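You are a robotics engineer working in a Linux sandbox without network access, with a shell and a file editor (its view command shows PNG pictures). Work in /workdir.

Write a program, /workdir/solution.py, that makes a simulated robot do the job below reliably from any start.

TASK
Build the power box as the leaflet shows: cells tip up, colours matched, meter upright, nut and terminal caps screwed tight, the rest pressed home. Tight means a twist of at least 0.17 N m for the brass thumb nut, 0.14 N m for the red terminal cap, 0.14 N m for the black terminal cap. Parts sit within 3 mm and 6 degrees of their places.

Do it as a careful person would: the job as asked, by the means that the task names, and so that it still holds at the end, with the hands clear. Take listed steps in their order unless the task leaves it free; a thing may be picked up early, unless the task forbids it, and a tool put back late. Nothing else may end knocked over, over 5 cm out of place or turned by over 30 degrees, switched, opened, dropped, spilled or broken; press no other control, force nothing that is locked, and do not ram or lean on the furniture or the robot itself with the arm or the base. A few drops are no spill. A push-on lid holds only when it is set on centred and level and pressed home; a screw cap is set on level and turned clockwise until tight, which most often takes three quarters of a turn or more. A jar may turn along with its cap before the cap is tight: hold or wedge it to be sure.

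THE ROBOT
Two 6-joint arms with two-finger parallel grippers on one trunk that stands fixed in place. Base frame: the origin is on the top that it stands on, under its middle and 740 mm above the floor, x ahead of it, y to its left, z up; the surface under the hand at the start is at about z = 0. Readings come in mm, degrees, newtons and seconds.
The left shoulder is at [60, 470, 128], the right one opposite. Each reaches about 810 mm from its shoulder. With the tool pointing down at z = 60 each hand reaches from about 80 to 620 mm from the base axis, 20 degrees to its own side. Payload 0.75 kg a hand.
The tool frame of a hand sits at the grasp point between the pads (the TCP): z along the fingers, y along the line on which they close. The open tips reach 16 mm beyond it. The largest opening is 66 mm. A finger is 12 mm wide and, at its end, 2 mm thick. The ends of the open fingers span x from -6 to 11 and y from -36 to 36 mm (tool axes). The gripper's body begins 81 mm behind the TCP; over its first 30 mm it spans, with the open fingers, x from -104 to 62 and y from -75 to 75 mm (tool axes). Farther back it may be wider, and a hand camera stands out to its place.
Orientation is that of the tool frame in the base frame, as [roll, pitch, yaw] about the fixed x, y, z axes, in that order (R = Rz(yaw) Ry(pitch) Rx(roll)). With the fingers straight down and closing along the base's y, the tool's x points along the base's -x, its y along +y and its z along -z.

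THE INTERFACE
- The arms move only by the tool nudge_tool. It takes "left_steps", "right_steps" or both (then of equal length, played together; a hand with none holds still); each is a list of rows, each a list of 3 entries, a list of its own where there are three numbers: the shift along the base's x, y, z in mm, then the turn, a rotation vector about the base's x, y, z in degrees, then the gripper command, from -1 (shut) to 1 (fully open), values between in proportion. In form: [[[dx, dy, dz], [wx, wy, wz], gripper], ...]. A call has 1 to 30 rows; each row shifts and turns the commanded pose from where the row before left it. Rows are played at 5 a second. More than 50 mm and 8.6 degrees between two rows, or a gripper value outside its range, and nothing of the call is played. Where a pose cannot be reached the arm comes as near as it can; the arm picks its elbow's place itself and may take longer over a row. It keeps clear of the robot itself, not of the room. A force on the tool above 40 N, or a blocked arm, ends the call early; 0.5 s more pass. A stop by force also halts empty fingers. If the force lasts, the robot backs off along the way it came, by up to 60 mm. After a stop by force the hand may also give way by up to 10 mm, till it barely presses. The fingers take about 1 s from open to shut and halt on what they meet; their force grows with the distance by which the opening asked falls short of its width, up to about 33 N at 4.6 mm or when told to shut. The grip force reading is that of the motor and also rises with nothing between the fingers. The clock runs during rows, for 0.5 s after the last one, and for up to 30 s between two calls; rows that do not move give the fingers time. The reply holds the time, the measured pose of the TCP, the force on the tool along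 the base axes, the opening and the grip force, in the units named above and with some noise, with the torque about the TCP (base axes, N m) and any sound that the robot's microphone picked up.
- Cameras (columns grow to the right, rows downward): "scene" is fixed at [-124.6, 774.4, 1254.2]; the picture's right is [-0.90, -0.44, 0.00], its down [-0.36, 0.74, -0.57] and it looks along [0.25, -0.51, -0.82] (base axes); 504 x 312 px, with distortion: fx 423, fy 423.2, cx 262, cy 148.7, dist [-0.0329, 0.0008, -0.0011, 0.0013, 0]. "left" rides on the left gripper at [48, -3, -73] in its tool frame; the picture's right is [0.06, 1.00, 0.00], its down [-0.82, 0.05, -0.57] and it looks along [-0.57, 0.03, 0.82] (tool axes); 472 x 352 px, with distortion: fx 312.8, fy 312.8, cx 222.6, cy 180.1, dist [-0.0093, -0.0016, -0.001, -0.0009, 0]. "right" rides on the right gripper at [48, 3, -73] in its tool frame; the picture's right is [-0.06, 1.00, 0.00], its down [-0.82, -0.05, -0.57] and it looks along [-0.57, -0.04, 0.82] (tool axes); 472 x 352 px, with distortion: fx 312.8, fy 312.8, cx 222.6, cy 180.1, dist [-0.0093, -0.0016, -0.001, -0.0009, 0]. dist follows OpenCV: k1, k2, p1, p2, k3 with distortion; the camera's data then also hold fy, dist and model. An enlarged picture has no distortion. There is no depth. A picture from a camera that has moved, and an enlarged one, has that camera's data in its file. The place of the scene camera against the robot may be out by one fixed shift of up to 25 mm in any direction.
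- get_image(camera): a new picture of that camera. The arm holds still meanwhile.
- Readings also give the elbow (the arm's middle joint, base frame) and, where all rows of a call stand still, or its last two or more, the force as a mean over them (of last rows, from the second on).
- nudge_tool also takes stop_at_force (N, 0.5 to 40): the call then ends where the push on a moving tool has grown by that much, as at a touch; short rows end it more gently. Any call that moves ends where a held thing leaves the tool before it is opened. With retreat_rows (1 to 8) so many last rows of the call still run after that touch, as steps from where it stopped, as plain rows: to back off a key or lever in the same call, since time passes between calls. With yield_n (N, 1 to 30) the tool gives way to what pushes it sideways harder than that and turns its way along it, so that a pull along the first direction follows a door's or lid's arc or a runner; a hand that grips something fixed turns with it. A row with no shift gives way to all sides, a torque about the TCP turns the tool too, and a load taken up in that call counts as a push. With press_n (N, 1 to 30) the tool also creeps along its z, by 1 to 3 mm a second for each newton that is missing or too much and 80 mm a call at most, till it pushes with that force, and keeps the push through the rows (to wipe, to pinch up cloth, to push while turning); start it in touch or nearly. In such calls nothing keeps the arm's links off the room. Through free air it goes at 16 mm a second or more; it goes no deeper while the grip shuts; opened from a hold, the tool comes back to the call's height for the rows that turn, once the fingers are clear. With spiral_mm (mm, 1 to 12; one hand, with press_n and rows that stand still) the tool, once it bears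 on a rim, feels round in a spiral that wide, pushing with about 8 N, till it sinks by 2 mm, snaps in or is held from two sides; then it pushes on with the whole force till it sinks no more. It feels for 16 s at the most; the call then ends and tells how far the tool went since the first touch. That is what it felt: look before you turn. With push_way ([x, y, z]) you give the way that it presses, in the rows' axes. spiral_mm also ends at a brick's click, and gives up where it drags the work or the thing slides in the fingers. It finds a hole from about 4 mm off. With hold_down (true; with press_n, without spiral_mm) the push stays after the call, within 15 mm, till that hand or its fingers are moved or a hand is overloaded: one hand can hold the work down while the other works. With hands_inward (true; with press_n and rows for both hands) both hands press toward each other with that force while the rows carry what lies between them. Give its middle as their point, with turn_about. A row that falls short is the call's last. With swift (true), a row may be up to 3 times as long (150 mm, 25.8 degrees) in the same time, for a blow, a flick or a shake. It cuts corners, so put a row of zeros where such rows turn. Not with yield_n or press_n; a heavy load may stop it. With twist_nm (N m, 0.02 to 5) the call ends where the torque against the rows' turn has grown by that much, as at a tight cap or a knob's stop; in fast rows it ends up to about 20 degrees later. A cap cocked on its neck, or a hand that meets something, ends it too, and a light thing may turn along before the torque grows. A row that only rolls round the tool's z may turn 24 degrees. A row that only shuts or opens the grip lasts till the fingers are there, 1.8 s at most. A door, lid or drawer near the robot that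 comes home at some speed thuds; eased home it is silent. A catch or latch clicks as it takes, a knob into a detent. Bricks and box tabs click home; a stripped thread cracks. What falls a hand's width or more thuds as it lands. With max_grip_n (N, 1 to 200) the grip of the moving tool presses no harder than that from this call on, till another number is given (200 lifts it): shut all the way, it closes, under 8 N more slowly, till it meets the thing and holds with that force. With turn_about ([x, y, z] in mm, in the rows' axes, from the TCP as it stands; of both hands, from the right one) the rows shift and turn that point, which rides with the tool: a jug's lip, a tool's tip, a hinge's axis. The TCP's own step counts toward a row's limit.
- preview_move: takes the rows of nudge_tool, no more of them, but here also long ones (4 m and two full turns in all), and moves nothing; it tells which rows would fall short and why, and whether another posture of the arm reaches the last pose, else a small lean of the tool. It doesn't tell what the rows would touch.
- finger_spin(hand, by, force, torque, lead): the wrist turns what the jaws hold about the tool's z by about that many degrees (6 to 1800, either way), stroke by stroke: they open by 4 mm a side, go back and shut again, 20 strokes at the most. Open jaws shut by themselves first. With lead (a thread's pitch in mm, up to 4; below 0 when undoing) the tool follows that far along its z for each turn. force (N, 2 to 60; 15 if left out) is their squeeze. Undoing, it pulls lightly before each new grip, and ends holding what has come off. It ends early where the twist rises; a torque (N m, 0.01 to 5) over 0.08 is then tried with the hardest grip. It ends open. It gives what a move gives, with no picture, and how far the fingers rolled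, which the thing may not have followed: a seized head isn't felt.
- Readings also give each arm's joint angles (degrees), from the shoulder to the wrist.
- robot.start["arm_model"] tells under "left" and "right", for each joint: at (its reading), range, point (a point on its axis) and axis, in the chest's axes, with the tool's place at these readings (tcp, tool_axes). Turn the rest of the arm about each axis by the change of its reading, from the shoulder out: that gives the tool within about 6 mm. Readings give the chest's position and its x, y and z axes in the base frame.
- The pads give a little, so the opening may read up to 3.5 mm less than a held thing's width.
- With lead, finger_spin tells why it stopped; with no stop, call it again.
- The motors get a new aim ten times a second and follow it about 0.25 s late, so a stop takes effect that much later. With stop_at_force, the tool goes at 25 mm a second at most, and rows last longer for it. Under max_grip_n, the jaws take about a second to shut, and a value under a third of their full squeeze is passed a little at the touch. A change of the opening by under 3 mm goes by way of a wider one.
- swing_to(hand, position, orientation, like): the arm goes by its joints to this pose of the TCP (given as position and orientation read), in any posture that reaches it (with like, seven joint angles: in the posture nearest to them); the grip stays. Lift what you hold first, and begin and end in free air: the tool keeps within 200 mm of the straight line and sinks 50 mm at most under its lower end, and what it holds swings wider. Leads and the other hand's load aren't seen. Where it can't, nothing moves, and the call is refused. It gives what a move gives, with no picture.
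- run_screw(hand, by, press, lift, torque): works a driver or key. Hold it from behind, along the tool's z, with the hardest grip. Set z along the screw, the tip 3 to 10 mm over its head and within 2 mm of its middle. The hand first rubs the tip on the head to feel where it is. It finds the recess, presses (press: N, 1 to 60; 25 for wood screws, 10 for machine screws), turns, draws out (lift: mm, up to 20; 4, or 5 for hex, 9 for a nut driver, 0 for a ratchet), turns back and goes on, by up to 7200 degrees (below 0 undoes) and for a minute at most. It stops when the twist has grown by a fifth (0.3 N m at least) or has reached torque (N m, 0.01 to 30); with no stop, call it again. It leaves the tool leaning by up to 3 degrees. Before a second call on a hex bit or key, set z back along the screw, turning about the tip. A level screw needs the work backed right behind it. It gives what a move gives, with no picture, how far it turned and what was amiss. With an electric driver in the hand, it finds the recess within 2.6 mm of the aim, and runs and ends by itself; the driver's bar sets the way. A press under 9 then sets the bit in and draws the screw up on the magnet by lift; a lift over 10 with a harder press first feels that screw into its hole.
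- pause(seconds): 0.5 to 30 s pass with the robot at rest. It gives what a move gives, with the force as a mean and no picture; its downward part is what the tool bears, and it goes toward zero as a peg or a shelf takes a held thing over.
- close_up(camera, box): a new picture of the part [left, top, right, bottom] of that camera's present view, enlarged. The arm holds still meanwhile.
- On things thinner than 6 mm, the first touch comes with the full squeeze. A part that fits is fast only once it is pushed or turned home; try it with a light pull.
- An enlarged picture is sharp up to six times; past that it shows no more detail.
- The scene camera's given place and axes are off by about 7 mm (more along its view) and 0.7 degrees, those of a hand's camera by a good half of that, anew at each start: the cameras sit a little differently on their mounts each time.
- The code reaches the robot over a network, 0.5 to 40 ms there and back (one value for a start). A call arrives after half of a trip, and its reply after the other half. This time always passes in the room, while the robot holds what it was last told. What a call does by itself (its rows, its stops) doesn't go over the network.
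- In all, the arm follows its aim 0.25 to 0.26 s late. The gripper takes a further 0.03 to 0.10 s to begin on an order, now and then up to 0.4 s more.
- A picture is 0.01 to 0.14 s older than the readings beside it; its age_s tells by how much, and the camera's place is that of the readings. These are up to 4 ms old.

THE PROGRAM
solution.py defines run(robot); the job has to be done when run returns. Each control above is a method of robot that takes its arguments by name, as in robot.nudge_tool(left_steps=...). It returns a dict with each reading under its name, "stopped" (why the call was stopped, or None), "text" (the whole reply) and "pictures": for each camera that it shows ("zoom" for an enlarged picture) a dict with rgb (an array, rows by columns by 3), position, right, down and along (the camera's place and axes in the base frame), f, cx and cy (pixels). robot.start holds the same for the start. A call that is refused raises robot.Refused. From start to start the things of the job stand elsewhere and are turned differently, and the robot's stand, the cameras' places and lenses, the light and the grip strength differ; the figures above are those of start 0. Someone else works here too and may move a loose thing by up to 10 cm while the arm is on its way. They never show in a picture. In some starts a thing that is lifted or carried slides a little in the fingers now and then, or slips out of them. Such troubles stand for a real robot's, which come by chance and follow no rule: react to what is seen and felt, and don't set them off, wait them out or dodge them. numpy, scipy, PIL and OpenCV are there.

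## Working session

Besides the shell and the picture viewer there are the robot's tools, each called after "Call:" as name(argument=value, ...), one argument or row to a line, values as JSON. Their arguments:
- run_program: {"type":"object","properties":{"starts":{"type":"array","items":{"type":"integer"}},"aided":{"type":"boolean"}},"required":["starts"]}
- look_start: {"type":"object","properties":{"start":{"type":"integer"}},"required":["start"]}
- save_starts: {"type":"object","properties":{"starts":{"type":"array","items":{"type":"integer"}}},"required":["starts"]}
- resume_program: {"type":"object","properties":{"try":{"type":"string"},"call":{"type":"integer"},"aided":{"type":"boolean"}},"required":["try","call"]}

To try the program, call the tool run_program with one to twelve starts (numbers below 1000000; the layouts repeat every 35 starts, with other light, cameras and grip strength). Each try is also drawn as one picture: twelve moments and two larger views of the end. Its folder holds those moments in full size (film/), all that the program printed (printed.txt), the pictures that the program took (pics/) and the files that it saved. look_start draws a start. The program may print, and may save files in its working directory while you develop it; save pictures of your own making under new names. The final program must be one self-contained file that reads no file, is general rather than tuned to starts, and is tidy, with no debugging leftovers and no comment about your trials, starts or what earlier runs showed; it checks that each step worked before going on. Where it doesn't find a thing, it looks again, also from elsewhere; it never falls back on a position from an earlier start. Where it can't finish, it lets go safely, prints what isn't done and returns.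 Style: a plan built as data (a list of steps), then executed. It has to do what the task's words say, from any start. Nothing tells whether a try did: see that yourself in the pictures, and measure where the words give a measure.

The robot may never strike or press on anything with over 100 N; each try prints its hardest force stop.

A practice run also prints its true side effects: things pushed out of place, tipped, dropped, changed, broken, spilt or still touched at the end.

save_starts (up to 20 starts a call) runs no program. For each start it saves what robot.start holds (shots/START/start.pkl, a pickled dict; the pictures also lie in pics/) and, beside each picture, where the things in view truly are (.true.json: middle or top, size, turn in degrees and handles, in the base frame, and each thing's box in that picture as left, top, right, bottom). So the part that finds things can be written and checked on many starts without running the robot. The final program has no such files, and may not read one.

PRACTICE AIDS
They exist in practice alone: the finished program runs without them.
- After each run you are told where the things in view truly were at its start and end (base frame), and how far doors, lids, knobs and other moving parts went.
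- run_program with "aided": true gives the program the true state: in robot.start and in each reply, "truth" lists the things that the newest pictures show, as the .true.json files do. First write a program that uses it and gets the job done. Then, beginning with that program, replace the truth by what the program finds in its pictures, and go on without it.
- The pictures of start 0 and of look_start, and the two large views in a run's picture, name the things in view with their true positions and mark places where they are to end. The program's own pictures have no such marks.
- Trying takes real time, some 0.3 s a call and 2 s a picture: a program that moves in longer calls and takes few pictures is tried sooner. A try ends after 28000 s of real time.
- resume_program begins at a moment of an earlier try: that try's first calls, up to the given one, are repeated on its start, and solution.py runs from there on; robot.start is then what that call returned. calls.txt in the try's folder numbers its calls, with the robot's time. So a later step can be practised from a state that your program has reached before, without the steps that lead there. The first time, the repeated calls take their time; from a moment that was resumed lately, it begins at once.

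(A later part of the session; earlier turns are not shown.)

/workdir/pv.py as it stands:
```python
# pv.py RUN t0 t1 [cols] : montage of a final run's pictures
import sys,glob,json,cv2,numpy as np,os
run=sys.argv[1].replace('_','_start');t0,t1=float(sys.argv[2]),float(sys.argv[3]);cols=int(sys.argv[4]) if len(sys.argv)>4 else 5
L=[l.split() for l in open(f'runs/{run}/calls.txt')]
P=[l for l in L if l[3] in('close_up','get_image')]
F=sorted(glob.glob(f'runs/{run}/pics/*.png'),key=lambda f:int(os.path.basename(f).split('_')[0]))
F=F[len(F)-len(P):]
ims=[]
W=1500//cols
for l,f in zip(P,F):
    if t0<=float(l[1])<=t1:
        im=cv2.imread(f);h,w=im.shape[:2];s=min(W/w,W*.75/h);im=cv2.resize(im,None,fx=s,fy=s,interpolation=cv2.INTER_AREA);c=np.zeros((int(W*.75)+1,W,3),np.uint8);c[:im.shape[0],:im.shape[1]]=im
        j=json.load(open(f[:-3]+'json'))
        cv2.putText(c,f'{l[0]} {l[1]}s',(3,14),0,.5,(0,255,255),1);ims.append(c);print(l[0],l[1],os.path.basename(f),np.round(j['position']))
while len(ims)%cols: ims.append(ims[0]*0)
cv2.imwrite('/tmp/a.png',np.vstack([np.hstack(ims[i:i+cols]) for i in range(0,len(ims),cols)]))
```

```bash
cd /workdir && ./py pv.py 038_245 799 811.1 3; cat src/e_arm.py
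```

```text
729 799.9 780_zoom.png [293. -28. 234.]
731 802.1 782_zoom.png [ 309. -270.  236.]
735 804.9 787_zoom.png [ 322. -270.  193.]
739 810.8 791_zoom.png [ 309. -223.  464.]
740 811.0 792_zoom.png [ 309. -223.  464.]
# ---------------------------------------------------------------- one arm with its gripper and camera

ROW_SHIFT, ROW_TURN = 46.0, 8.2
PARKED = np.array([0.0, -12, 95, -15, 90, 90])           # the left arm out of the way, its camera facing the work
LAG = np.array([0.14, 0.22, 0.37, 0.17, 0.17, 0.17])     # a moving joint without load stops this short of its aim
STICK = np.array([0.18, 0.15, 0.2, 0.22, 0.3, 0.27])     # a joint at rest needs its aim this much farther away
SCATTER = np.array([0.1, 0.12, 0.14, 0.12, 0.15, 0.17])  # and lands this far from where it should
STIFFNESS = np.array([43, 200, 227, 78, 37, 10.4])       # N m for each radian that a joint is off its aim


class Failed(Exception):
    """A step did not work this time."""


class Amiss(Failed):
    """A part has been seen to sit badly."""


class Lost(Failed):
    """A thing is no longer where it was known to be."""

    def __init__(self, thing, how):
        super().__init__(f"the {thing.kind.name} {how}")
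        self.thing = thing


TROUBLES = (Failed, ArithmeticError, LookupError, ValueError, cv2.error)  # the others come of pictures that make no sense


class Arm:
    """Poses are true ones: errors holds what corrects the joint readings, the tool and the camera's mount."""

    def __init__(self, robot, hand, heard):
        self.robot, self.hand, self.side = robot, hand, 1 if hand == "left" else -1
        self.errors, self.gains, self.grip = np.zeros(18), np.ones(3), WIDEST
        self.held, self.hold, self.bite, self.heard = None, None, 0.0, heard
        self.home, self.parked, self.wall = PARKED * [self.side, 1, 1, self.side, 1, self.side], False, 100.0
        self.note(robot.start)
        self.aim, self.axis = self.q.copy(), self.order(self.q)[:3, 2]
        self.lens = View(robot.start["pictures"][hand])
        self.given_mount, self.bias = inv(fk(hand, self.q)) @ self.lens.read, np.eye(4)
        self.lens.reading, self.lens.opening = self.q, WIDEST
        self.adopt(self.lens)

    def note(self, reply):
        reading = {key[len(self.hand) + 1:]: value for key, value in reply.items() if key.startswith(self.hand + "_")}
        self.reply, self.opening = reply, reading["opening"]
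        self.force, self.torque = np.array(reading["force"]), np.array(reading["torque"])
        self.stopped = reply.get("stopped") or "out of reach" * ("hand out of reach" in reply.get("text", ""))
        R = Rotation.from_euler("xyz", reading["orientation"], degrees=True).as_matrix()
        self.q = self.refined(np.delete(reading["joint angles"], 2) * SENSE[self.hand], pose(R, reading["position"]))

    def refined(self, q, read_tool):
        """The joint angles behind a reading of the tool's pose, which is finer than their own."""
        finer = ik(self.hand, read_tool)
        return finer if np.abs(finer - q).max() < 6 else q

    def tool_at(self, q, errors=None):
        errors = self.errors if errors is None else errors
        return fk(self.hand, q + errors[:6]) @ nudge(errors[6:12])

    def mount(self, errors=None):
        return nudge((self.errors if errors is None else errors)[12:]) @ self.given_mount

    def joints_for(self, T):
        return ik(self.hand, T @ inv(nudge(self.errors[6:12]))) - self.errors[:6]

    def outward(self, point):
        """The axis about which the tool leans away from the shoulder."""
        return np.cross(unit((point - SHOULDER[self.hand]) * [1, 1, 0]), EZ)

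    def leeway(self, q):
        """Degrees that are left to the nearest end of a joint's range, or till the upper arm backs into a wall."""
        backing = self.side * UPPER_ARM * np.sin(np.radians(q[..., :2])).prod(-1)
        return np.minimum(np.minimum(q - JOINT_LOW, JOINT_HIGH - q).min(-1), (self.wall - backing - 46) / 4)

    @property
    def tool(self):
        return self.tool_at(self.q)

    @property
    def load(self):
        """Shape and pose in the tool frame of what the hand holds."""
        return self.held and (self.held.shape, self.hold)

    @property
    def command(self):
        return float(np.clip(self.grip / WIDEST * 2 - 1, -1, 1))

    def sag(self, q):
        """How far the arm's weight turns each joint from what it is told."""
        elbow, wrist, tool = links(self.hand, q)
        elbow, wrist, hand = (np.array([elbow, wrist, wrist + 80 * tool[:3, 2]]) - SHOULDER[self.hand]) @ rz(q[0])[:, 0]
        return np.array([0, (4 * hand + 3 * elbow + wrist) / 2550, (hand - elbow) / 800, 0, (hand - wrist) / 800, 0])

    def lag(self, q):
        """How far short of its aim friction stops each joint; at the shoulder it grows with the load."""
        return LAG + 0.55 * self.sag(q) * np.eye(6)[1]

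    def bearing(self):
        """The force with which the tool bears down, after a move downward."""
        lever = links(self.hand, self.q)[1] - SHOULDER[self.hand]
        return -(np.cross(lever, self.force) + self.torque) @ rz(self.q[0])[:, 1] / norm(lever[:2]) - 3.2

    def order(self, aim):
        """The pose to ask for so that the joints aim at these angles."""
        return fk(self.hand, aim - self.sag(aim))

    def ask(self, control, **arguments):
        """Calls the robot and notes what its microphone picked up."""
        try:
            reply = getattr(self.robot, control)(**arguments)
        except self.robot.Refused as refusal:
            raise Failed(f"the robot refused a call: {refusal}") from refusal
        for line in reply["text"].splitlines():
            self.heard += re.findall("snap|pop|thud|crack", line) if line.startswith("heard: ") else []
        return reply

    def call(self, control, **arguments):
        self.note(self.ask(control, **arguments))
        if self.stopped:
            self.aim = self.q + self.sag(self.q) * bool(self.reply["stopped"])
            self.axis = self.order(self.aim)[:3, 2]
        TRACE(self, control, arguments)  #DBG
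        if self.held and (self.opening < self.bite - 5 or "left the tool" in self.stopped):
            self.held.T = self.tool @ self.hold
            thing, self.held = self.held, None
            raise Lost(thing, "slipped out of the fingers")

    def send(self, aims=(), rest=0, **limits):
        """Plays joint aims as rows and tells whether they all ran."""
        rows, command = [], self.command
        for aim in aims:
            step, turn = gap(self.order(self.aim), self.order(aim))
            count = int(max(norm(step) / 49.5, norm(turn) / 8.5)) + 1
            rows += [[(step / count).tolist(), (turn / count).tolist(), command]] * count
            self.aim, self.axis = np.array(aim), rot(turn) @ self.axis
        rows += [[[0, 0, 0], [0, 0, 0], command]] * rest
        for first in range(0, len(rows), 30):
            self.call("nudge_tool", **{self.hand + "_steps": rows[first:first + 30]}, **limits)
            if self.stopped:
                return False
        return True

    def anchor(self, before):
        """After a move in free air, the joints' friction tells where their aims must lie."""
        went, lag, lead = self.q - before, self.lag(self.q), self.aim - self.q
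        likely = np.where(np.abs(went) > 0.2, lag * np.sign(went), np.clip(lead, -lag - STICK, lag + STICK))
        self.aim = self.q + likely + 0.65 * np.clip(lead - likely, -1.2, 1.2)
        self.axis = unit(6 * self.axis + self.order(self.aim)[:3, 2])

    def timetable(self, stations, pace=1.0):
        """One joint aim for each row on the way through the stations, easing off and in."""
        dense = np.vstack([self.q] + [np.linspace(a, b, int(np.abs(b - a).max() / 3) + 2)[1:]
                                      for a, b in zip([self.q, *stations], stations)])
        tools = [fk(self.hand, q) for q in dense]
        rows = np.cumsum([0] + [max(norm(step) / ROW_SHIFT, norm(turn) / ROW_TURN, 1e-6) / pace
                                for step, turn in map(gap, tools, tools[1:])])
        count = int(rows[-1] + 2.05) if rows[-1] > 0.4 else 1
        speeds = np.minimum.reduce([np.ones(count), 0.6 + np.arange(count), 0.35 + 0.65 * np.arange(count)[::-1]])
        marks = np.cumsum(speeds) / speeds.sum() * rows[-1]
        return np.column_stack([np.interp(marks, rows, column) for column in dense.T])

    def follow(self, stations, pace=1.0, rest=0):
        """Goes through joint positions in free air."""
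        aims = self.timetable(stations, pace)
        before = aims[-3].copy() if len(aims) > 2 else self.q
        aims += [self.lag(q) for q in aims] * np.clip(np.diff(aims, axis=0, prepend=[self.q]) / 0.15, -1, 1)
        if not self.send(aims, rest):
            raise Failed(f"the {self.hand} arm was stopped: {self.stopped}")
        self.anchor(before)

    def line(self, T, start=None):
        """Joint positions along the straight way to a tool pose."""
        start = self.tool if start is None else start
        count = int(norm(T[:3, 3] - start[:3, 3]) / 15) + 1
        return [self.joints_for(blend(start, T, (i + 1) / count)) for i in range(count)]

    def miss(self, q, T, point):
        """Shift and turn from the tool at q to the pose T, for a point of the tool; and their slopes by joint."""
        here = self.tool_at(q)
        slopes = [change_between(here, self.tool_at(q + 0.01 * way), point) * 100 for way in np.eye(6)]
        return change_between(here, T, point), np.column_stack(slopes)

    def settle(self, T, across=0.8, up=1.5, turn=1.2, point=(0, 0, 0), sinking=False, tries=8):
        """Servos onto a pose, each time with the joints that promise most. Sinking leaves height to the shoulder."""
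        allowed = np.array([across, across, up, turn, turn, turn])
        joints = (0, 2, 3, 4, 5) if sinking else range(6)
        for _ in range(tries):
            miss, slopes = self.miss(self.q, T, point)
            if sinking:
                along = slopes[:, 1] / slopes[2, 1]
                miss, slopes = miss - along * miss[2], slopes - np.outer(along * [1, 1, 0, 1, 1, 1], slopes[2])
            LOG("   settle", miss)  #DBG
            miss, slopes = miss / allowed, slopes / allowed[:, None]
            if norm(miss[:2]) < 1 and np.abs(miss).max() < 1:
                return True
            choices = []
            for some in (list(c) for count in range(1, 7) for c in itertools.combinations(joints, count)):
                step = np.zeros(6)
                step[some] = np.linalg.lstsq(slopes[:, some], miss, rcond=None)[0]
                step = np.sign(step) * np.clip(np.abs(step), STICK, 6)
                choices.append((norm(miss - slopes @ step) ** 2 + np.sum((slopes * SCATTER)[:, some] ** 2), step))
            step, before = min(choices, key=lambda choice: choice[0])[1], self.q
            ahead = np.maximum(np.abs(step) + self.lag(before), (self.aim - before) * np.sign(step) + 0.1)
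            if not self.send([before + np.sign(step) * ahead]):
                raise Failed(f"the {self.hand} arm was stopped: {self.stopped}")
            self.anchor(before)
        return False

    def strain(self, q, force, point):
        """How far the aims must lie beyond q for a point of the tool to exert a force."""
        slopes = self.miss(q, np.eye(4), point)[1][:3]
        strain = np.degrees(np.degrees(force @ slopes) / 1000 / STIFFNESS)
        return strain + np.clip(strain, -self.lag(q), self.lag(q))

    def push(self, force, point, T=None, rows=2):
        """Presses down with a point of the tool, where it is or on the way to a pose."""
        q = self.q if T is None else self.joints_for(T)
        return self.send(np.linspace(self.aim, q + self.strain(q, -EZ * force, point), rows + 1)[1:])

    def roll(self, degrees, pace=23.0, **limits):
        """Turns the last joint alone, clockwise as the hand looks, and tells whether it got all the way."""
        count = int(abs(degrees) / pace) + 1
        self.aim = self.aim + np.eye(6)[5] * degrees
        row = [[0, 0, 0], (self.axis * degrees / count).tolist(), self.command]
        self.call("nudge_tool", **{self.hand + "_steps": [row] * count}, **limits)
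        return not self.stopped

    def sink(self, distance):
        """Lowers the tool by the shoulder alone, so that no other joint breaks loose; tells whether it met nothing."""
        level, rate = self.tool[2, 3] - distance, self.miss(self.q, self.tool, np.zeros(3))[1][2, 1]
        for extra in (0, 1, 3):
            way = np.eye(6)[1] * ((self.lag(self.q)[1] - extra / rate) * np.sign(distance) - distance / rate)
            self.send(np.linspace(self.q, self.q + way, int(abs(distance) / 5) + 3)[1:])
            left = self.tool[2, 3] - level
            LOG("   sink", distance, "left", left, "bearing", self.bearing())  #DBG
            if left * np.sign(distance) < 1.2 or self.bearing() > 3.5:
                return left < 1.2
            distance = left
        return False

    def release(self, slack):
        self.held = None
        self.open(min(self.opening + 1 + slack, WIDEST))

    def open(self, width):
        self.grip = width
        self.send(rest=1)

    def look(self, point=None, span=None):
        """A picture of the whole view, or of span mm around a point."""
        size = self.lens.size
        half, centre = size / 2, size / 2
        if point is not None:
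            self.lens.camera = self.tool @ self.mount()
            half = half * np.clip(span * self.lens.scale(point) / size[1], 1 / 6, 1)
            centre = np.clip(self.lens.project(point), half, size - half)
        frame = np.round(np.concatenate([centre - half, centre + half])).astype(int).tolist()
        view = View(self.ask("close_up", camera=self.hand, box=frame)["pictures"]["zoom"])
        view.arm, view.reading, view.opening = self, self.q, self.opening
        self.q = self.adopt(view).q
        KEEP(self, view)  #DBG
        return view

    def adopt(self, view):
        """Gives one of this arm's pictures its joint angles, its true camera pose and its finger mask."""
        view.q = self.refined(view.reading, self.bias @ view.read @ inv(self.given_mount))
        view.camera, view.hidden = self.mount(), np.zeros_like(view.hidden)
        for hull in Jaws(view.opening).hulls():
            outline = cv2.convexHull(np.round(view.project(hull)).astype(np.int32))
            cv2.fillConvexPoly(view.hidden, outline, 1)
            cv2.polylines(view.hidden, [outline], True, 1, int(5 + view.f / 150))
        view.camera = self.tool_at(view.q) @ self.mount()
        return view

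    def gazes(self, point, distances, slants):
        """Joint positions, high over the table, at which the camera looks at a point; and the camera's poses."""
        mount, tools = self.mount(), []
        for turn, slant, roll in itertools.product(range(-75, 76, 25), slants, range(-90, 91, 45)):
            R = rz(heading(point - SHOULDER[self.hand]) + turn) @ ry(35 - slant) @ DOWN
            R = rot(R @ mount[:3, 2] * roll) @ R
            tools += [pose(R, point - R @ (mount[:3, 2] * distance + mount[:3, 3])) for distance in distances]
        tools = np.array(tools)
        q = self.joints_for(tools)
        x, y, z = np.moveaxis(tools[:, :3, :3] @ np.vstack([BODY_CORNERS, TIP_CORNERS]).T + tools[:, :3, 3:], 1, 0)
        free = (z > np.where(x > 430, 290, 190)) & (np.hypot(x, y) > 120) & (np.abs(y) < 540) & (x > 0) & (x < 540)
        safe = free.all(1) & (self.leeway(q) > 3) & (trunk_room(tools) > 25) & (q[:, 1] > -18) & (tools[:, 2, 2] < -0.5)
        return q[safe], tools[safe] @ mount
```

View /tmp/a.png

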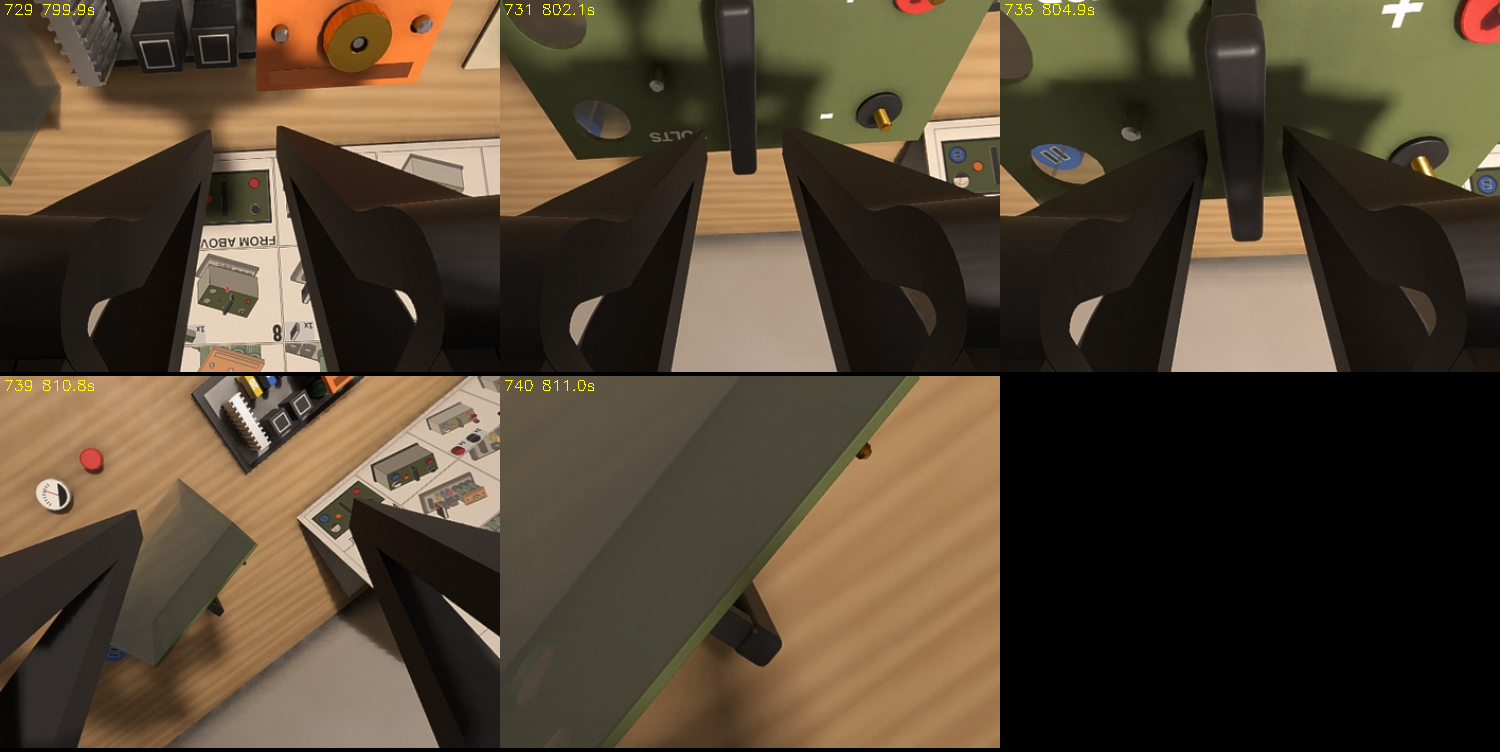

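View /workdir/runs/038_start256/film.png

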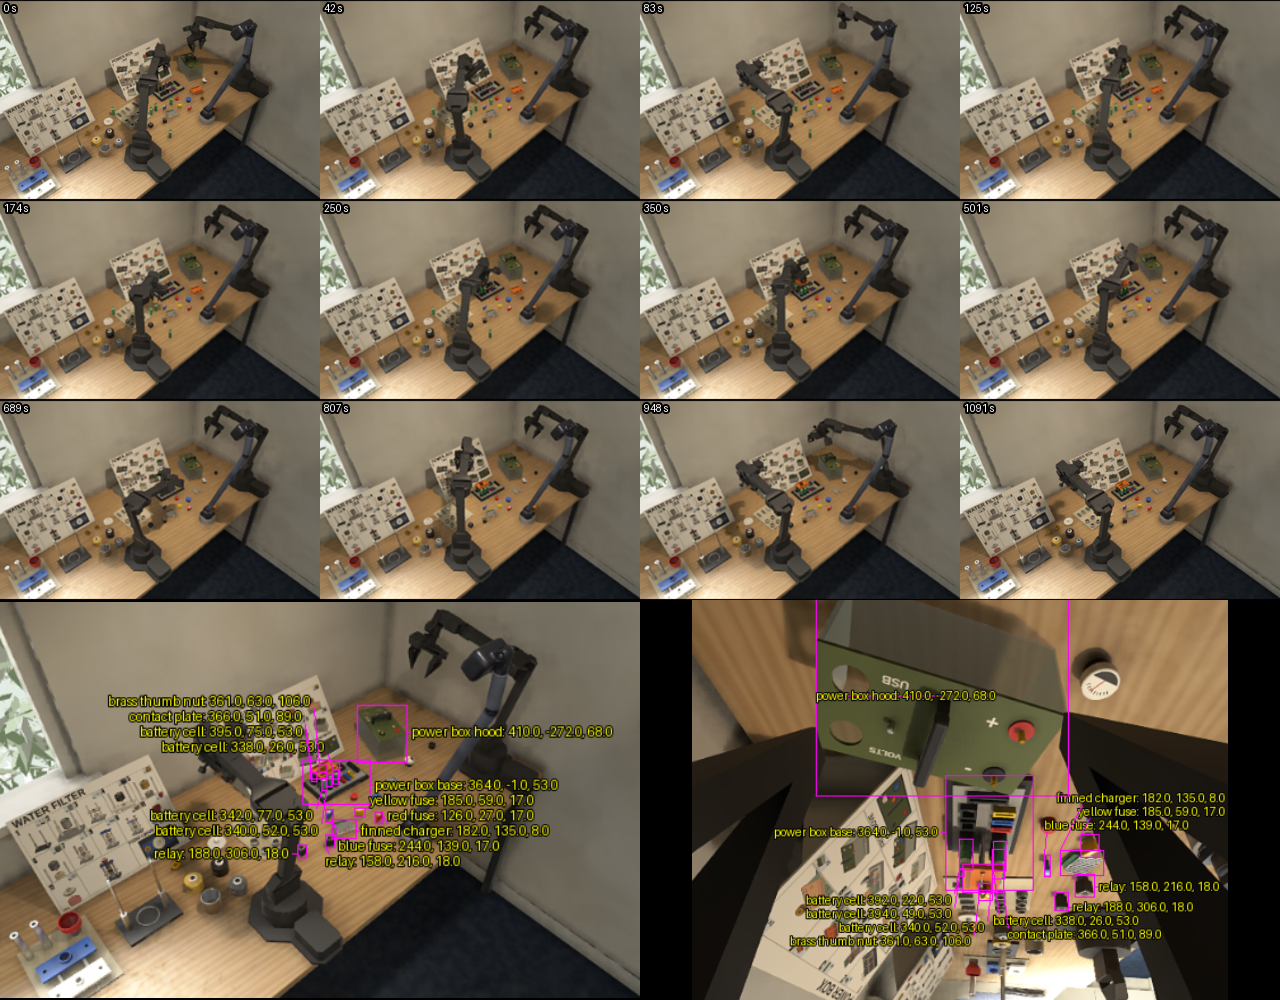

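```bash
cd /workdir && grep -h "slipped out" runs/0{2,3}*/log.txt | grep TROUBLE | sed 's/.*TROUBLE//' | sort | uniq -c; grep -l "slipped out" runs/0{2,3}*/log.txt | wc -l; ls -d runs/0{2,3}* | wc -l; grep "left the tool" runs/0{27,28,29,30,33}*/log.txt | cut -c1-60
```

```text
     12  the cell slipped out of the fingers
     10  the cell slipped out of the fingers 
      1  the charger slipped out of the fingers
      2  the charger slipped out of the fingers 
      2  the hood slipped out of the fingers 
      1  the nut slipped out of the fingers
      1  the nut slipped out of the fingers 
      3  the plate slipped out of the fingers 
22
117
runs/027_start13/log.txt: 198  204.3       > nudge_ {'left_s
runs/027_start20/log.txt: 192  190.9       > nudge_ {'left_s
runs/028_start103/log.txt: 343  323.6       > nudge_ {'left_
runs/028_start103/log.txt: 762  844.1       > nudge_ {'right
runs/028_start92/log.txt: 295  284.3       > nudge_ {'left_s
runs/028_start92/log.txt: 392  379.4       > nudge_ {'right_
runs/028_start94/log.txt: 402  381.0       > nudge_ {'right_
runs/029_start107/log.txt: 295  269.4       > nudge_ {'left_
runs/029_start114/log.txt: 233  213.3       > nudge_ {'left_
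runs/029_start114/log.txt: 435  416.2       > nudge_ {'left_
runs/029_start114/log.txt: 786  851.4       > nudge_ {'left_
runs/029_start114/log.txt: 811  913.1       > nudge_ {'left_
runs/029_start127/log.txt: 303  303.5       > nudge_ {'left_
runs/030_start140/log.txt: 289  298.5       > nudge_ {'left_
runs/030_start145/log.txt: 544  573.9       > nudge_ {'right
runs/030_start147/log.txt: 246  235.6       > nudge_ {'right
runs/030_start152/log.txt: 327  363.1       > nudge_ {'left_
runs/030_start153/log.txt: 720  763.7       > nudge_ {'left_
runs/030_start158/log.txt: 811  983.1       > nudge_ {'right
runs/033_start180/log.txt: 225  223.8       > nudge_ {'left_
runs/033_start189/log.txt: 410  458.5       > nudge_ {'right
```

```bash
cd /workdir && awk '$2>330 && $2<480' runs/038_start256/calls.txt | awk '{printf "%s:%s%s ",$1,$2,substr($4,1,1); if(NF>4)print $0}'; ./py pv.py 038_256 350 400 6 >/dev/null
```

```text
339:330.1n 340:331.1n 341:331.8n 342:331.8c 343:332.0c 344:333.3n 345:334.8n 346:334.8c 347:334.9c 348:337.3n 349:337.4c 350:338.2n 351:339.5n 352:340.2n 353:341.0n 354:341.8n 355:342.5n 356:342.5c 357:344.0n 358:347.4n 359:347.4c 360:347.5c 361:348.5n 362:349.6n 363:349.6c 364:350.0c 365:350.8n 366:351.5n 367:352.8n 368:353.8n 369:354.7n 370:355.6n 371:356.3n 372:356.3c 373:356.8c 374:357.8n 375:359.3n 376:359.3c 377:359.4c 378:360.7n 379:363.5n 380:363.5c 381:364.5n 382:365.9n 383:366.6n 384:366.6c 385:367.6n 386:370.9n 387:371.0c 388:371.0c 389:372.1n 390:373.0n 391:373.0c 392:373.4c 393:374.2n 394:374.9n 395:375.6n 396:376.3n 397:377.7n 398:378.6n 399:379.5n 400:380.4n 401:381.2n 402:381.2c 403:381.7c 404:382.6n 405:384.2n 406:389.1n 407:389.1c 408:389.9n 409:391.0n 410:391.1c 411:392.2n 412:393.4n 413:394.7n 414:399.6n 415:399.6c 416:399.7c 417:399.8c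 418:403.6n 419:403.6c 420:406.6n 421:406.7c 422:409.1n 423:409.1c 424:426.6n 425:426.6c 426:427.0c 427:427.1c 428:427.6c 429:427.7c 430:428.1c 431:428.2c 432:429.0c 433:430.3c 434:431.0c 435:431.2c 436:432.8n 437:432.8c 438:433.1c 439:433.7c 440:434.4c 441:434.7c 442:434.8c 443:435.6c 444:435.6c 445:435.9c 446:436.1c 447:437.6n 448:437.6c 449:437.9c 450:438.2c 451:438.2c 452:438.3c 453:441.4n 454:441.4c 455:441.6c 456:442.0c 457:442.4c 458:442.7c 459:443.4c 460:443.6c 461:445.2n 462:445.2c 463:445.6c 464:445.6c 465:446.0c 466:446.1c 467:446.6c 468:448.4n 469:448.4c 470:448.6c 471:448.9c 472:449.2c 473:449.2c 474:449.9c 475:451.5n 476:451.5c 477:451.8c 478:451.9c 479:452.3c 480:452.9c 481:455.6n 482:455.6c 483:455.9c 484:456.4c 485:456.5c 486:456.9c 487:459.0c 488:459.1c 489:459.2c 490:462.3n 491:464.6n 492:464.6c 493:468.0n 494:468.0c 495:468.4c 496:468.8c 497:472.1n 498:472.1c 499:474.9n 500:474.9c 501:475.2c 502:475.9c 503:476.1c 504:476.2c 505:476.3c 506:479.6n 
```

```bash
cd /workdir && ./py pv.py 038_256 380 427 4
```

```text
402 381.2 439_zoom.png [331.  95. 196.]
403 381.7 440_zoom.png [331.  95. 196.]
407 389.1 444_zoom.png [385.   8. 219.]
410 391.1 448_zoom.png [383.   7. 194.]
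415 399.6 453_zoom.png [328.  99. 237.]
416 399.7 454_zoom.png [328.  99. 237.]
417 399.8 455_zoom.png [328.  99. 237.]
419 403.6 457_zoom.png [360.  43. 372.]
421 406.7 459_zoom.png [174.  56. 302.]
423 409.1 461_zoom.png [322. 248. 300.]
425 426.6 464_zoom.png [303. 261. 453.]
426 427.0 465_zoom.png [303. 261. 453.]
```

View /tmp/a.png

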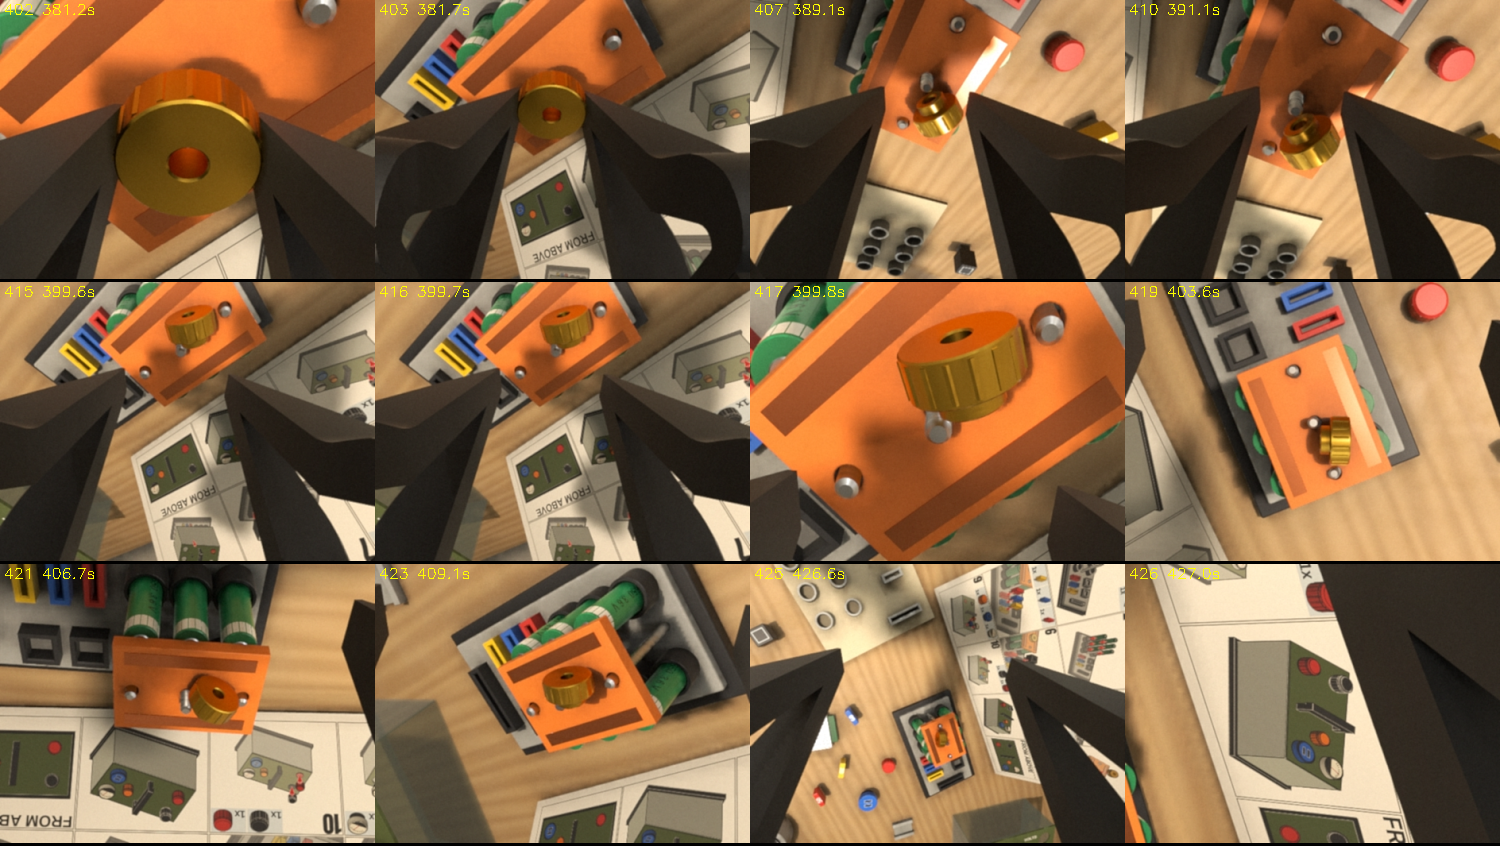

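```bash
cd /workdir && ./py pv.py 038_256 330 382 4; cat src/c_parts.py src/g_kinds.py
```

```text
342 331.8 377_zoom.png [315.  80. 158.]
343 332.0 378_zoom.png [315.  80. 158.]
346 334.8 381_zoom.png [312.  85. 202.]
347 334.9 382_zoom.png [312.  85. 202.]
349 337.4 384_zoom.png [252. -52. 109.]
356 342.5 391_zoom.png [251. -69.  76.]
359 347.4 394_zoom.png [375. 132. 196.]
360 347.5 395_zoom.png [375. 132. 196.]
363 349.6 399_zoom.png [375. 131. 178.]
364 350.0 400_zoom.png [375. 131. 178.]
372 356.3 408_zoom.png [375. 132. 150.]
373 356.8 409_zoom.png [375. 132. 150.]
376 359.3 412_zoom.png [377. 152. 191.]
377 359.4 413_zoom.png [377. 152. 191.]
380 363.5 416_zoom.png [135. -40. 127.]
384 366.6 420_zoom.png [147. -52.  87.]
387 371.0 424_zoom.png [333.  95. 222.]
388 371.0 425_zoom.png [333.  95. 222.]
391 373.0 428_zoom.png [330.  98. 205.]
392 373.4 429_zoom.png [330.  98. 205.]
402 381.2 439_zoom.png [331.  95. 196.]
403 381.7 440_zoom.png [331.  95. 196.]
# ---------------------------------------------------------------- the kit (origin of each part: middle of its underside)

WOOD, CARD, WHITE, GREY, BLACK = (165, 132, 92), (175, 165, 130), (220, 215, 200), (150, 147, 140), (38, 37, 35)
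RED, BLUE, YELLOW, GREEN, OLIVE = (175, 42, 36), (45, 88, 175), (200, 165, 32), (40, 130, 75), (74, 85, 50)
ORANGE, COPPER, BRASS, SMOKE = (210, 108, 42), (130, 68, 32), (130, 98, 20), (105, 98, 78)

THREAD_PITCH = 1.0
CELL_PLACES = [(x, y) for x in (-51, -77, -25) for y in (27, -27)]
FUSE_PLACES = {"red": (6, RED), "blue": (27, BLUE), "yellow": (48, YELLOW)}

BASE = Shape(
    box(0, 0, 210, 122, 0, 12, BLACK, 1.5), box(0, 0, 192, 102, 12, 20, GREY, 1.5),
    *[disc(x, y, 25.3, 20, 37.5, BLACK, 0, [disc(x, y, 19.2)]) for x, y in CELL_PLACES],
    *[disc(x, 0, 6, 20, top, None, 1) for x, top in ((-81, 97), (-51, 106), (-21, 97))],
    *[box(x, -27, 12, 33, 20, 32, colour, 0, [box(x, -27, 4, 25)]) for x, colour in FUSE_PLACES.values()],
    *[box(x, 26, 25, 25, 20, 32, BLACK, 0, [box(x, 26, 17, 17)]) for x in (11, 44)],
    box(80, 0, 13, 59, 20, 32, BLACK, 0, [box(80, 0, 5, 51)]))
HOOD = Shape(
    box(0, 0, 200, 110, 0, 100, SMOKE, 0, [box(0, 0, 194, 104)]),
    box(0, 0, 200, 110, 100, 104, OLIVE, 0, [disc(74, y, 29.3) for y in (-28, 28)]),
    disc(36, 0, 6, 104, 116, None, 0.8), disc(-70, -30, 22, 104, 107, RED, 0.3), disc(-70, 30, 22, 104, 107, BLACK, 0.3),
    *[disc(-70, y, 6, 107, 119, BRASS, 1) for y in (-30, 30)],
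    box(0, 0, 12, 80, 123, 136, BLACK, 2), *[box(0, y, 10, 10, 104, 123, BLACK, 1) for y in (-35, 35)])
LID = Shape(*HOOD.prisms[1:])
TRAY = Shape(
    box(0, 0, 194, 184, 0, 5, CARD),
    *[disc(x, y, 25.3, 5, 22.5, GREY, 0, [disc(x, y, 20)]) for x in (-23, -73) for y in (-20, 25, 70)],
    *[box(56, y, 33, 12.5, 5, 17, GREY, 0, [box(56, y, 25, 4)]) for y in (-4.5, 32.5, 69.5)],
    box(48.5, -64, 59, 13.5, 5, 17, GREY, 0, [box(48.5, -64, 51, 5)]))
CELL = Shape(disc(0, 0, 18, 0, 54, GREEN), disc(0, 0, 18, 54, 63, WHITE), disc(0, 0, 18, 63, 64, GREEN, 0.8),
             disc(0, 0, 8.6, 64, 65, None))
PLATE = Shape(box(0, 0, 80, 60, 0, 8, ORANGE, 0.3, [disc(x, 0, 7.4) for x in (-30, 0, 30)]),
              *[box(0, y, 68.5, 8.2, 8, 8.1, COPPER) for y in (-22, 22)])
NUT = Shape(disc(0, 0, 25, 5, 15, BRASS, 0.5, [disc(0, 0, 7)]), disc(0, 0, 14, 0, 5, BRASS, 0, [disc(0, 0, 7)]))
WIDER_NUT = Shape(disc(0, 0, 29.6, 5, 16, BRASS, 0, [disc(0, 0, 8.8)]), disc(0, 0, 16, 0, 5, BRASS))
RELAY = Shape(box(0, 0, 25, 25, 10, 36, BLACK, 1.6), box(0, 0, 16, 16, 0, 10, None, 0.5),
              box(0, 0, 16.8, 16.8, 36, 36.1, WHITE, 0, [box(0, 0, 14.2, 14.2)]))
CHARGER = Shape(box(0, 0, 10.6, 66.2, 11.5, 55, GREY, 0.6), box(0, 0, 3.8, 50, 0, 11.5, GREEN, 0.3),
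                *[box(0, 6.27 * i, 16, 1.8, 13, 55, GREY) for i in range(-5, 6)])
KNOB = Shape(disc(0, 0, 22.25, 0.8, 16.75, ORANGE, 0.3), *[disc(0, 0, 19, z, z + 0.1, ORANGE) for z in (18.25, 0)])
METER = Shape(disc(0, 0, 36, 13.5, 26, WHITE, 1.2), disc(0, 0, 28, 0, 13.5, None, 0.5),
              disc(0, 0, 31.8, 26, 26.1, BLACK, 0, [box(0, 8.5, 40, 30)]))
DIAL = Shape(*METER.prisms, *[disc(*rz(-17)[:2, 1] * r - [0, 6.5], 1.2, 26, 26.2, RED) for r in range(17)],
             *[disc(*rz(a)[:2, 1] * r - [0, 6.5], 1.0, 26, 26.1, BLACK) for a in range(-48, 49, 12) for r in (15, 16, 17)])
OUTLET = Shape(disc(0, 0, 36, 13.5, 26, BLUE, 1.2), disc(0, 0, 28, 0, 13.5, None, 0.5),
               *[box(0, y, 14.6, 5.9, 26, 26.1, WHITE) for y in (-4.7, 4.7)],
               *[box(0, y, 12.6, 3.8, 26.1, 26.2, BLACK) for y in (-4.7, 4.7)])


def fuse_shape(colour):
    return Shape(box(0, 0, 9, 29, 12, 33, colour, 1), box(0, 0, 3, 24, 0, 12, None))


def cap_shape(colour):
    return Shape(disc(0, 0, 24.9, 1.7, 18.3, colour, 0.3), *[disc(0, 0, 20.8, z, z + 0.1, colour) for z in (20.2, 0)])


# ---------------------------------------------------------------- how the parts can be held and laid down

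Grip = namedtuple("Grip", "axis width point cost")
Grasps = namedtuple("Grasps", "poses widths costs")

ROUND = 15
UPRIGHT, OVERTURNED, ON_FACE, ON_SIDE = np.eye(3), ry(180), ry(90), rx(90)


class Kind:
    """A sort of part. Patches of the colours in marks give it away, and it looks the same after a turn by period.
    It may be found upright or as in falls, also raised to its perches. A dial is its shape with the marks on its face."""

    def __init__(self, name, shape, marks, period=360, grips=(), falls=(), perches=(), dial=None):
        self.name, self.shape, self.marks, self.period, self.grips = name, shape, marks, period, grips
        self.rests, self.perches = [UPRIGHT, *falls], perches
        self.stands = [R for R in self.rests if R is not OVERTURNED and not (R is UPRIGHT and shape is CHARGER)]
        self.round, self.dial = shape.prisms[0].round, dial

    def shaky(self, R):
        """Tells whether the part may tip from its blade, or roll off, when it is laid down so."""
        return self.shape.prisms[1].a < 2 if R is UPRIGHT else self.round

    def resting(self, R, x, y, floor=0.0):
        """The pose with the part's middle over a place and its lowest point on the floor."""
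        middle = R @ self.shape.middle
        return pose(R, (x - middle[0], y - middle[1], floor - (self.shape.corners @ R[2]).min()))

    def grasps(self):
        """Tool poses in the part's frame, in families whose members differ by the part's symmetry."""
        poses, widths, costs = [], [], []
        for grip in self.grips:
            first = -EZ if abs(grip.axis[2]) < 0.5 else EX
            turns = range(0, self.period, 15) if self.round else (0,)
            sides = (1,) if self.round or (self.period < 360 and abs(grip.axis[2]) < 0.5) else (1, -1)
            for turn, side, lean, (bite, extra) in itertools.product(turns, sides, (-4, 4, *range(0, 360, 9)),
                                                                     ((5, 0), (2, 3), (-0.5, 7))):
                y, z = grip.axis * side, rot(grip.axis * lean) @ first
                poses.append(pose(rz(turn)) @ pose(np.column_stack([np.cross(y, z), y, z]), grip.point) @ shift(-PAD[0], 0, bite - TIP))
                widths.append(grip.width)
                costs.append(grip.cost + extra)
        spins = np.array([pose(rz(a)) for a in range(0, 360, self.period)])
        return Grasps(spins @ np.array(poses)[:, None], np.array(widths), np.array(costs))


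def across(axis, width, *heights, cost=0.0):
    """Grips on the part's axis at some heights, the best first."""
    return [Grip(axis, width, EZ * z, cost + rank) for rank, z in enumerate(heights)]


NEUTRAL = (BLACK, WHITE)
KINDS = {kind.name: kind for kind in (
    Kind("base", BASE, []),
    Kind("tray", TRAY, [(CARD,)]),
    Kind("hood", HOOD, [(OLIVE,)], 360, across(EX, 12, 127)),
    Kind("cell", CELL, [(GREEN, OLIVE)], ROUND, across(EY, 18, 51, 56, 60), falls=[ON_FACE]),
    Kind("plate", PLATE, [(ORANGE,)], 180, across(EY, 60, 6.5), perches=[10]),
    Kind("nut", NUT, [(YELLOW,)], ROUND, across(EY, 25, 10.5), falls=[ON_FACE, OVERTURNED]),
    Kind("wider nut", WIDER_NUT, [(YELLOW,)], ROUND),
    *[Kind(f"{name} fuse", fuse_shape(colour), [(colour,)], 180,
           across(EX, 9, 23, 27) + across(EY, 29, 23, 27, cost=1) + across(EZ, 33, 16.5, cost=5),
           falls=[ON_FACE, ON_SIDE, OVERTURNED]) for name, (_, colour) in FUSE_PLACES.items()],
    Kind("relay", RELAY, [NEUTRAL, (BLACK,)], 90, across(EY, 25, 24, 29), falls=[ON_FACE, OVERTURNED]),
    Kind("charger", CHARGER, [(GREEN, OLIVE), NEUTRAL], 180,
         [Grip(EX, 16, np.array([0, y, 42]), abs(y) / 10) for y in (0, -14, 14)]
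         + [Grip(EZ, 55, np.array([0, y, 27.5]), abs(y) / 10) for y in (0, -14, 14)],
         falls=[ON_FACE, ON_SIDE, OVERTURNED]),
    Kind("knob", KNOB, [(ORANGE,)], ROUND, across(EY, 22, 10.5), falls=[ON_FACE]),
    Kind("outlet", OUTLET, [(BLUE,)], 180, across(EY, 36, 21), falls=[ON_FACE, OVERTURNED], dial=OUTLET),
    Kind("meter", METER, [NEUTRAL], 360, across(EY, 36, 21), falls=[ON_FACE, OVERTURNED], dial=DIAL),
    Kind("red cap", cap_shape(RED), [(RED,)], ROUND, across(EY, 24, 10), falls=[ON_FACE]),
    Kind("black cap", cap_shape(BLACK), [NEUTRAL, (BLACK,)], ROUND, across(EY, 24, 10), falls=[ON_FACE]))}


class Thing:
    """One part. Once it is built in, its pose is relative to what carries it. Plain means that its pose is beyond doubt."""

    def __init__(self, kind, T, score=1.0):
        self.kind, self.shape, self.own, self.carrier, self.score, self.plain = kind, kind.shape, T, None, score, False

    @property
    def T(self):
        return self.own if self.carrier is None else self.carrier.T @ self.own

    @T.setter
    def T(self, T):
        if self.carrier is None:
            self.own = T
        else:
            self.carrier.T = T @ inv(self.own)

    @property
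    def middle(self):
        return apply(self.T, self.shape.middle)
```

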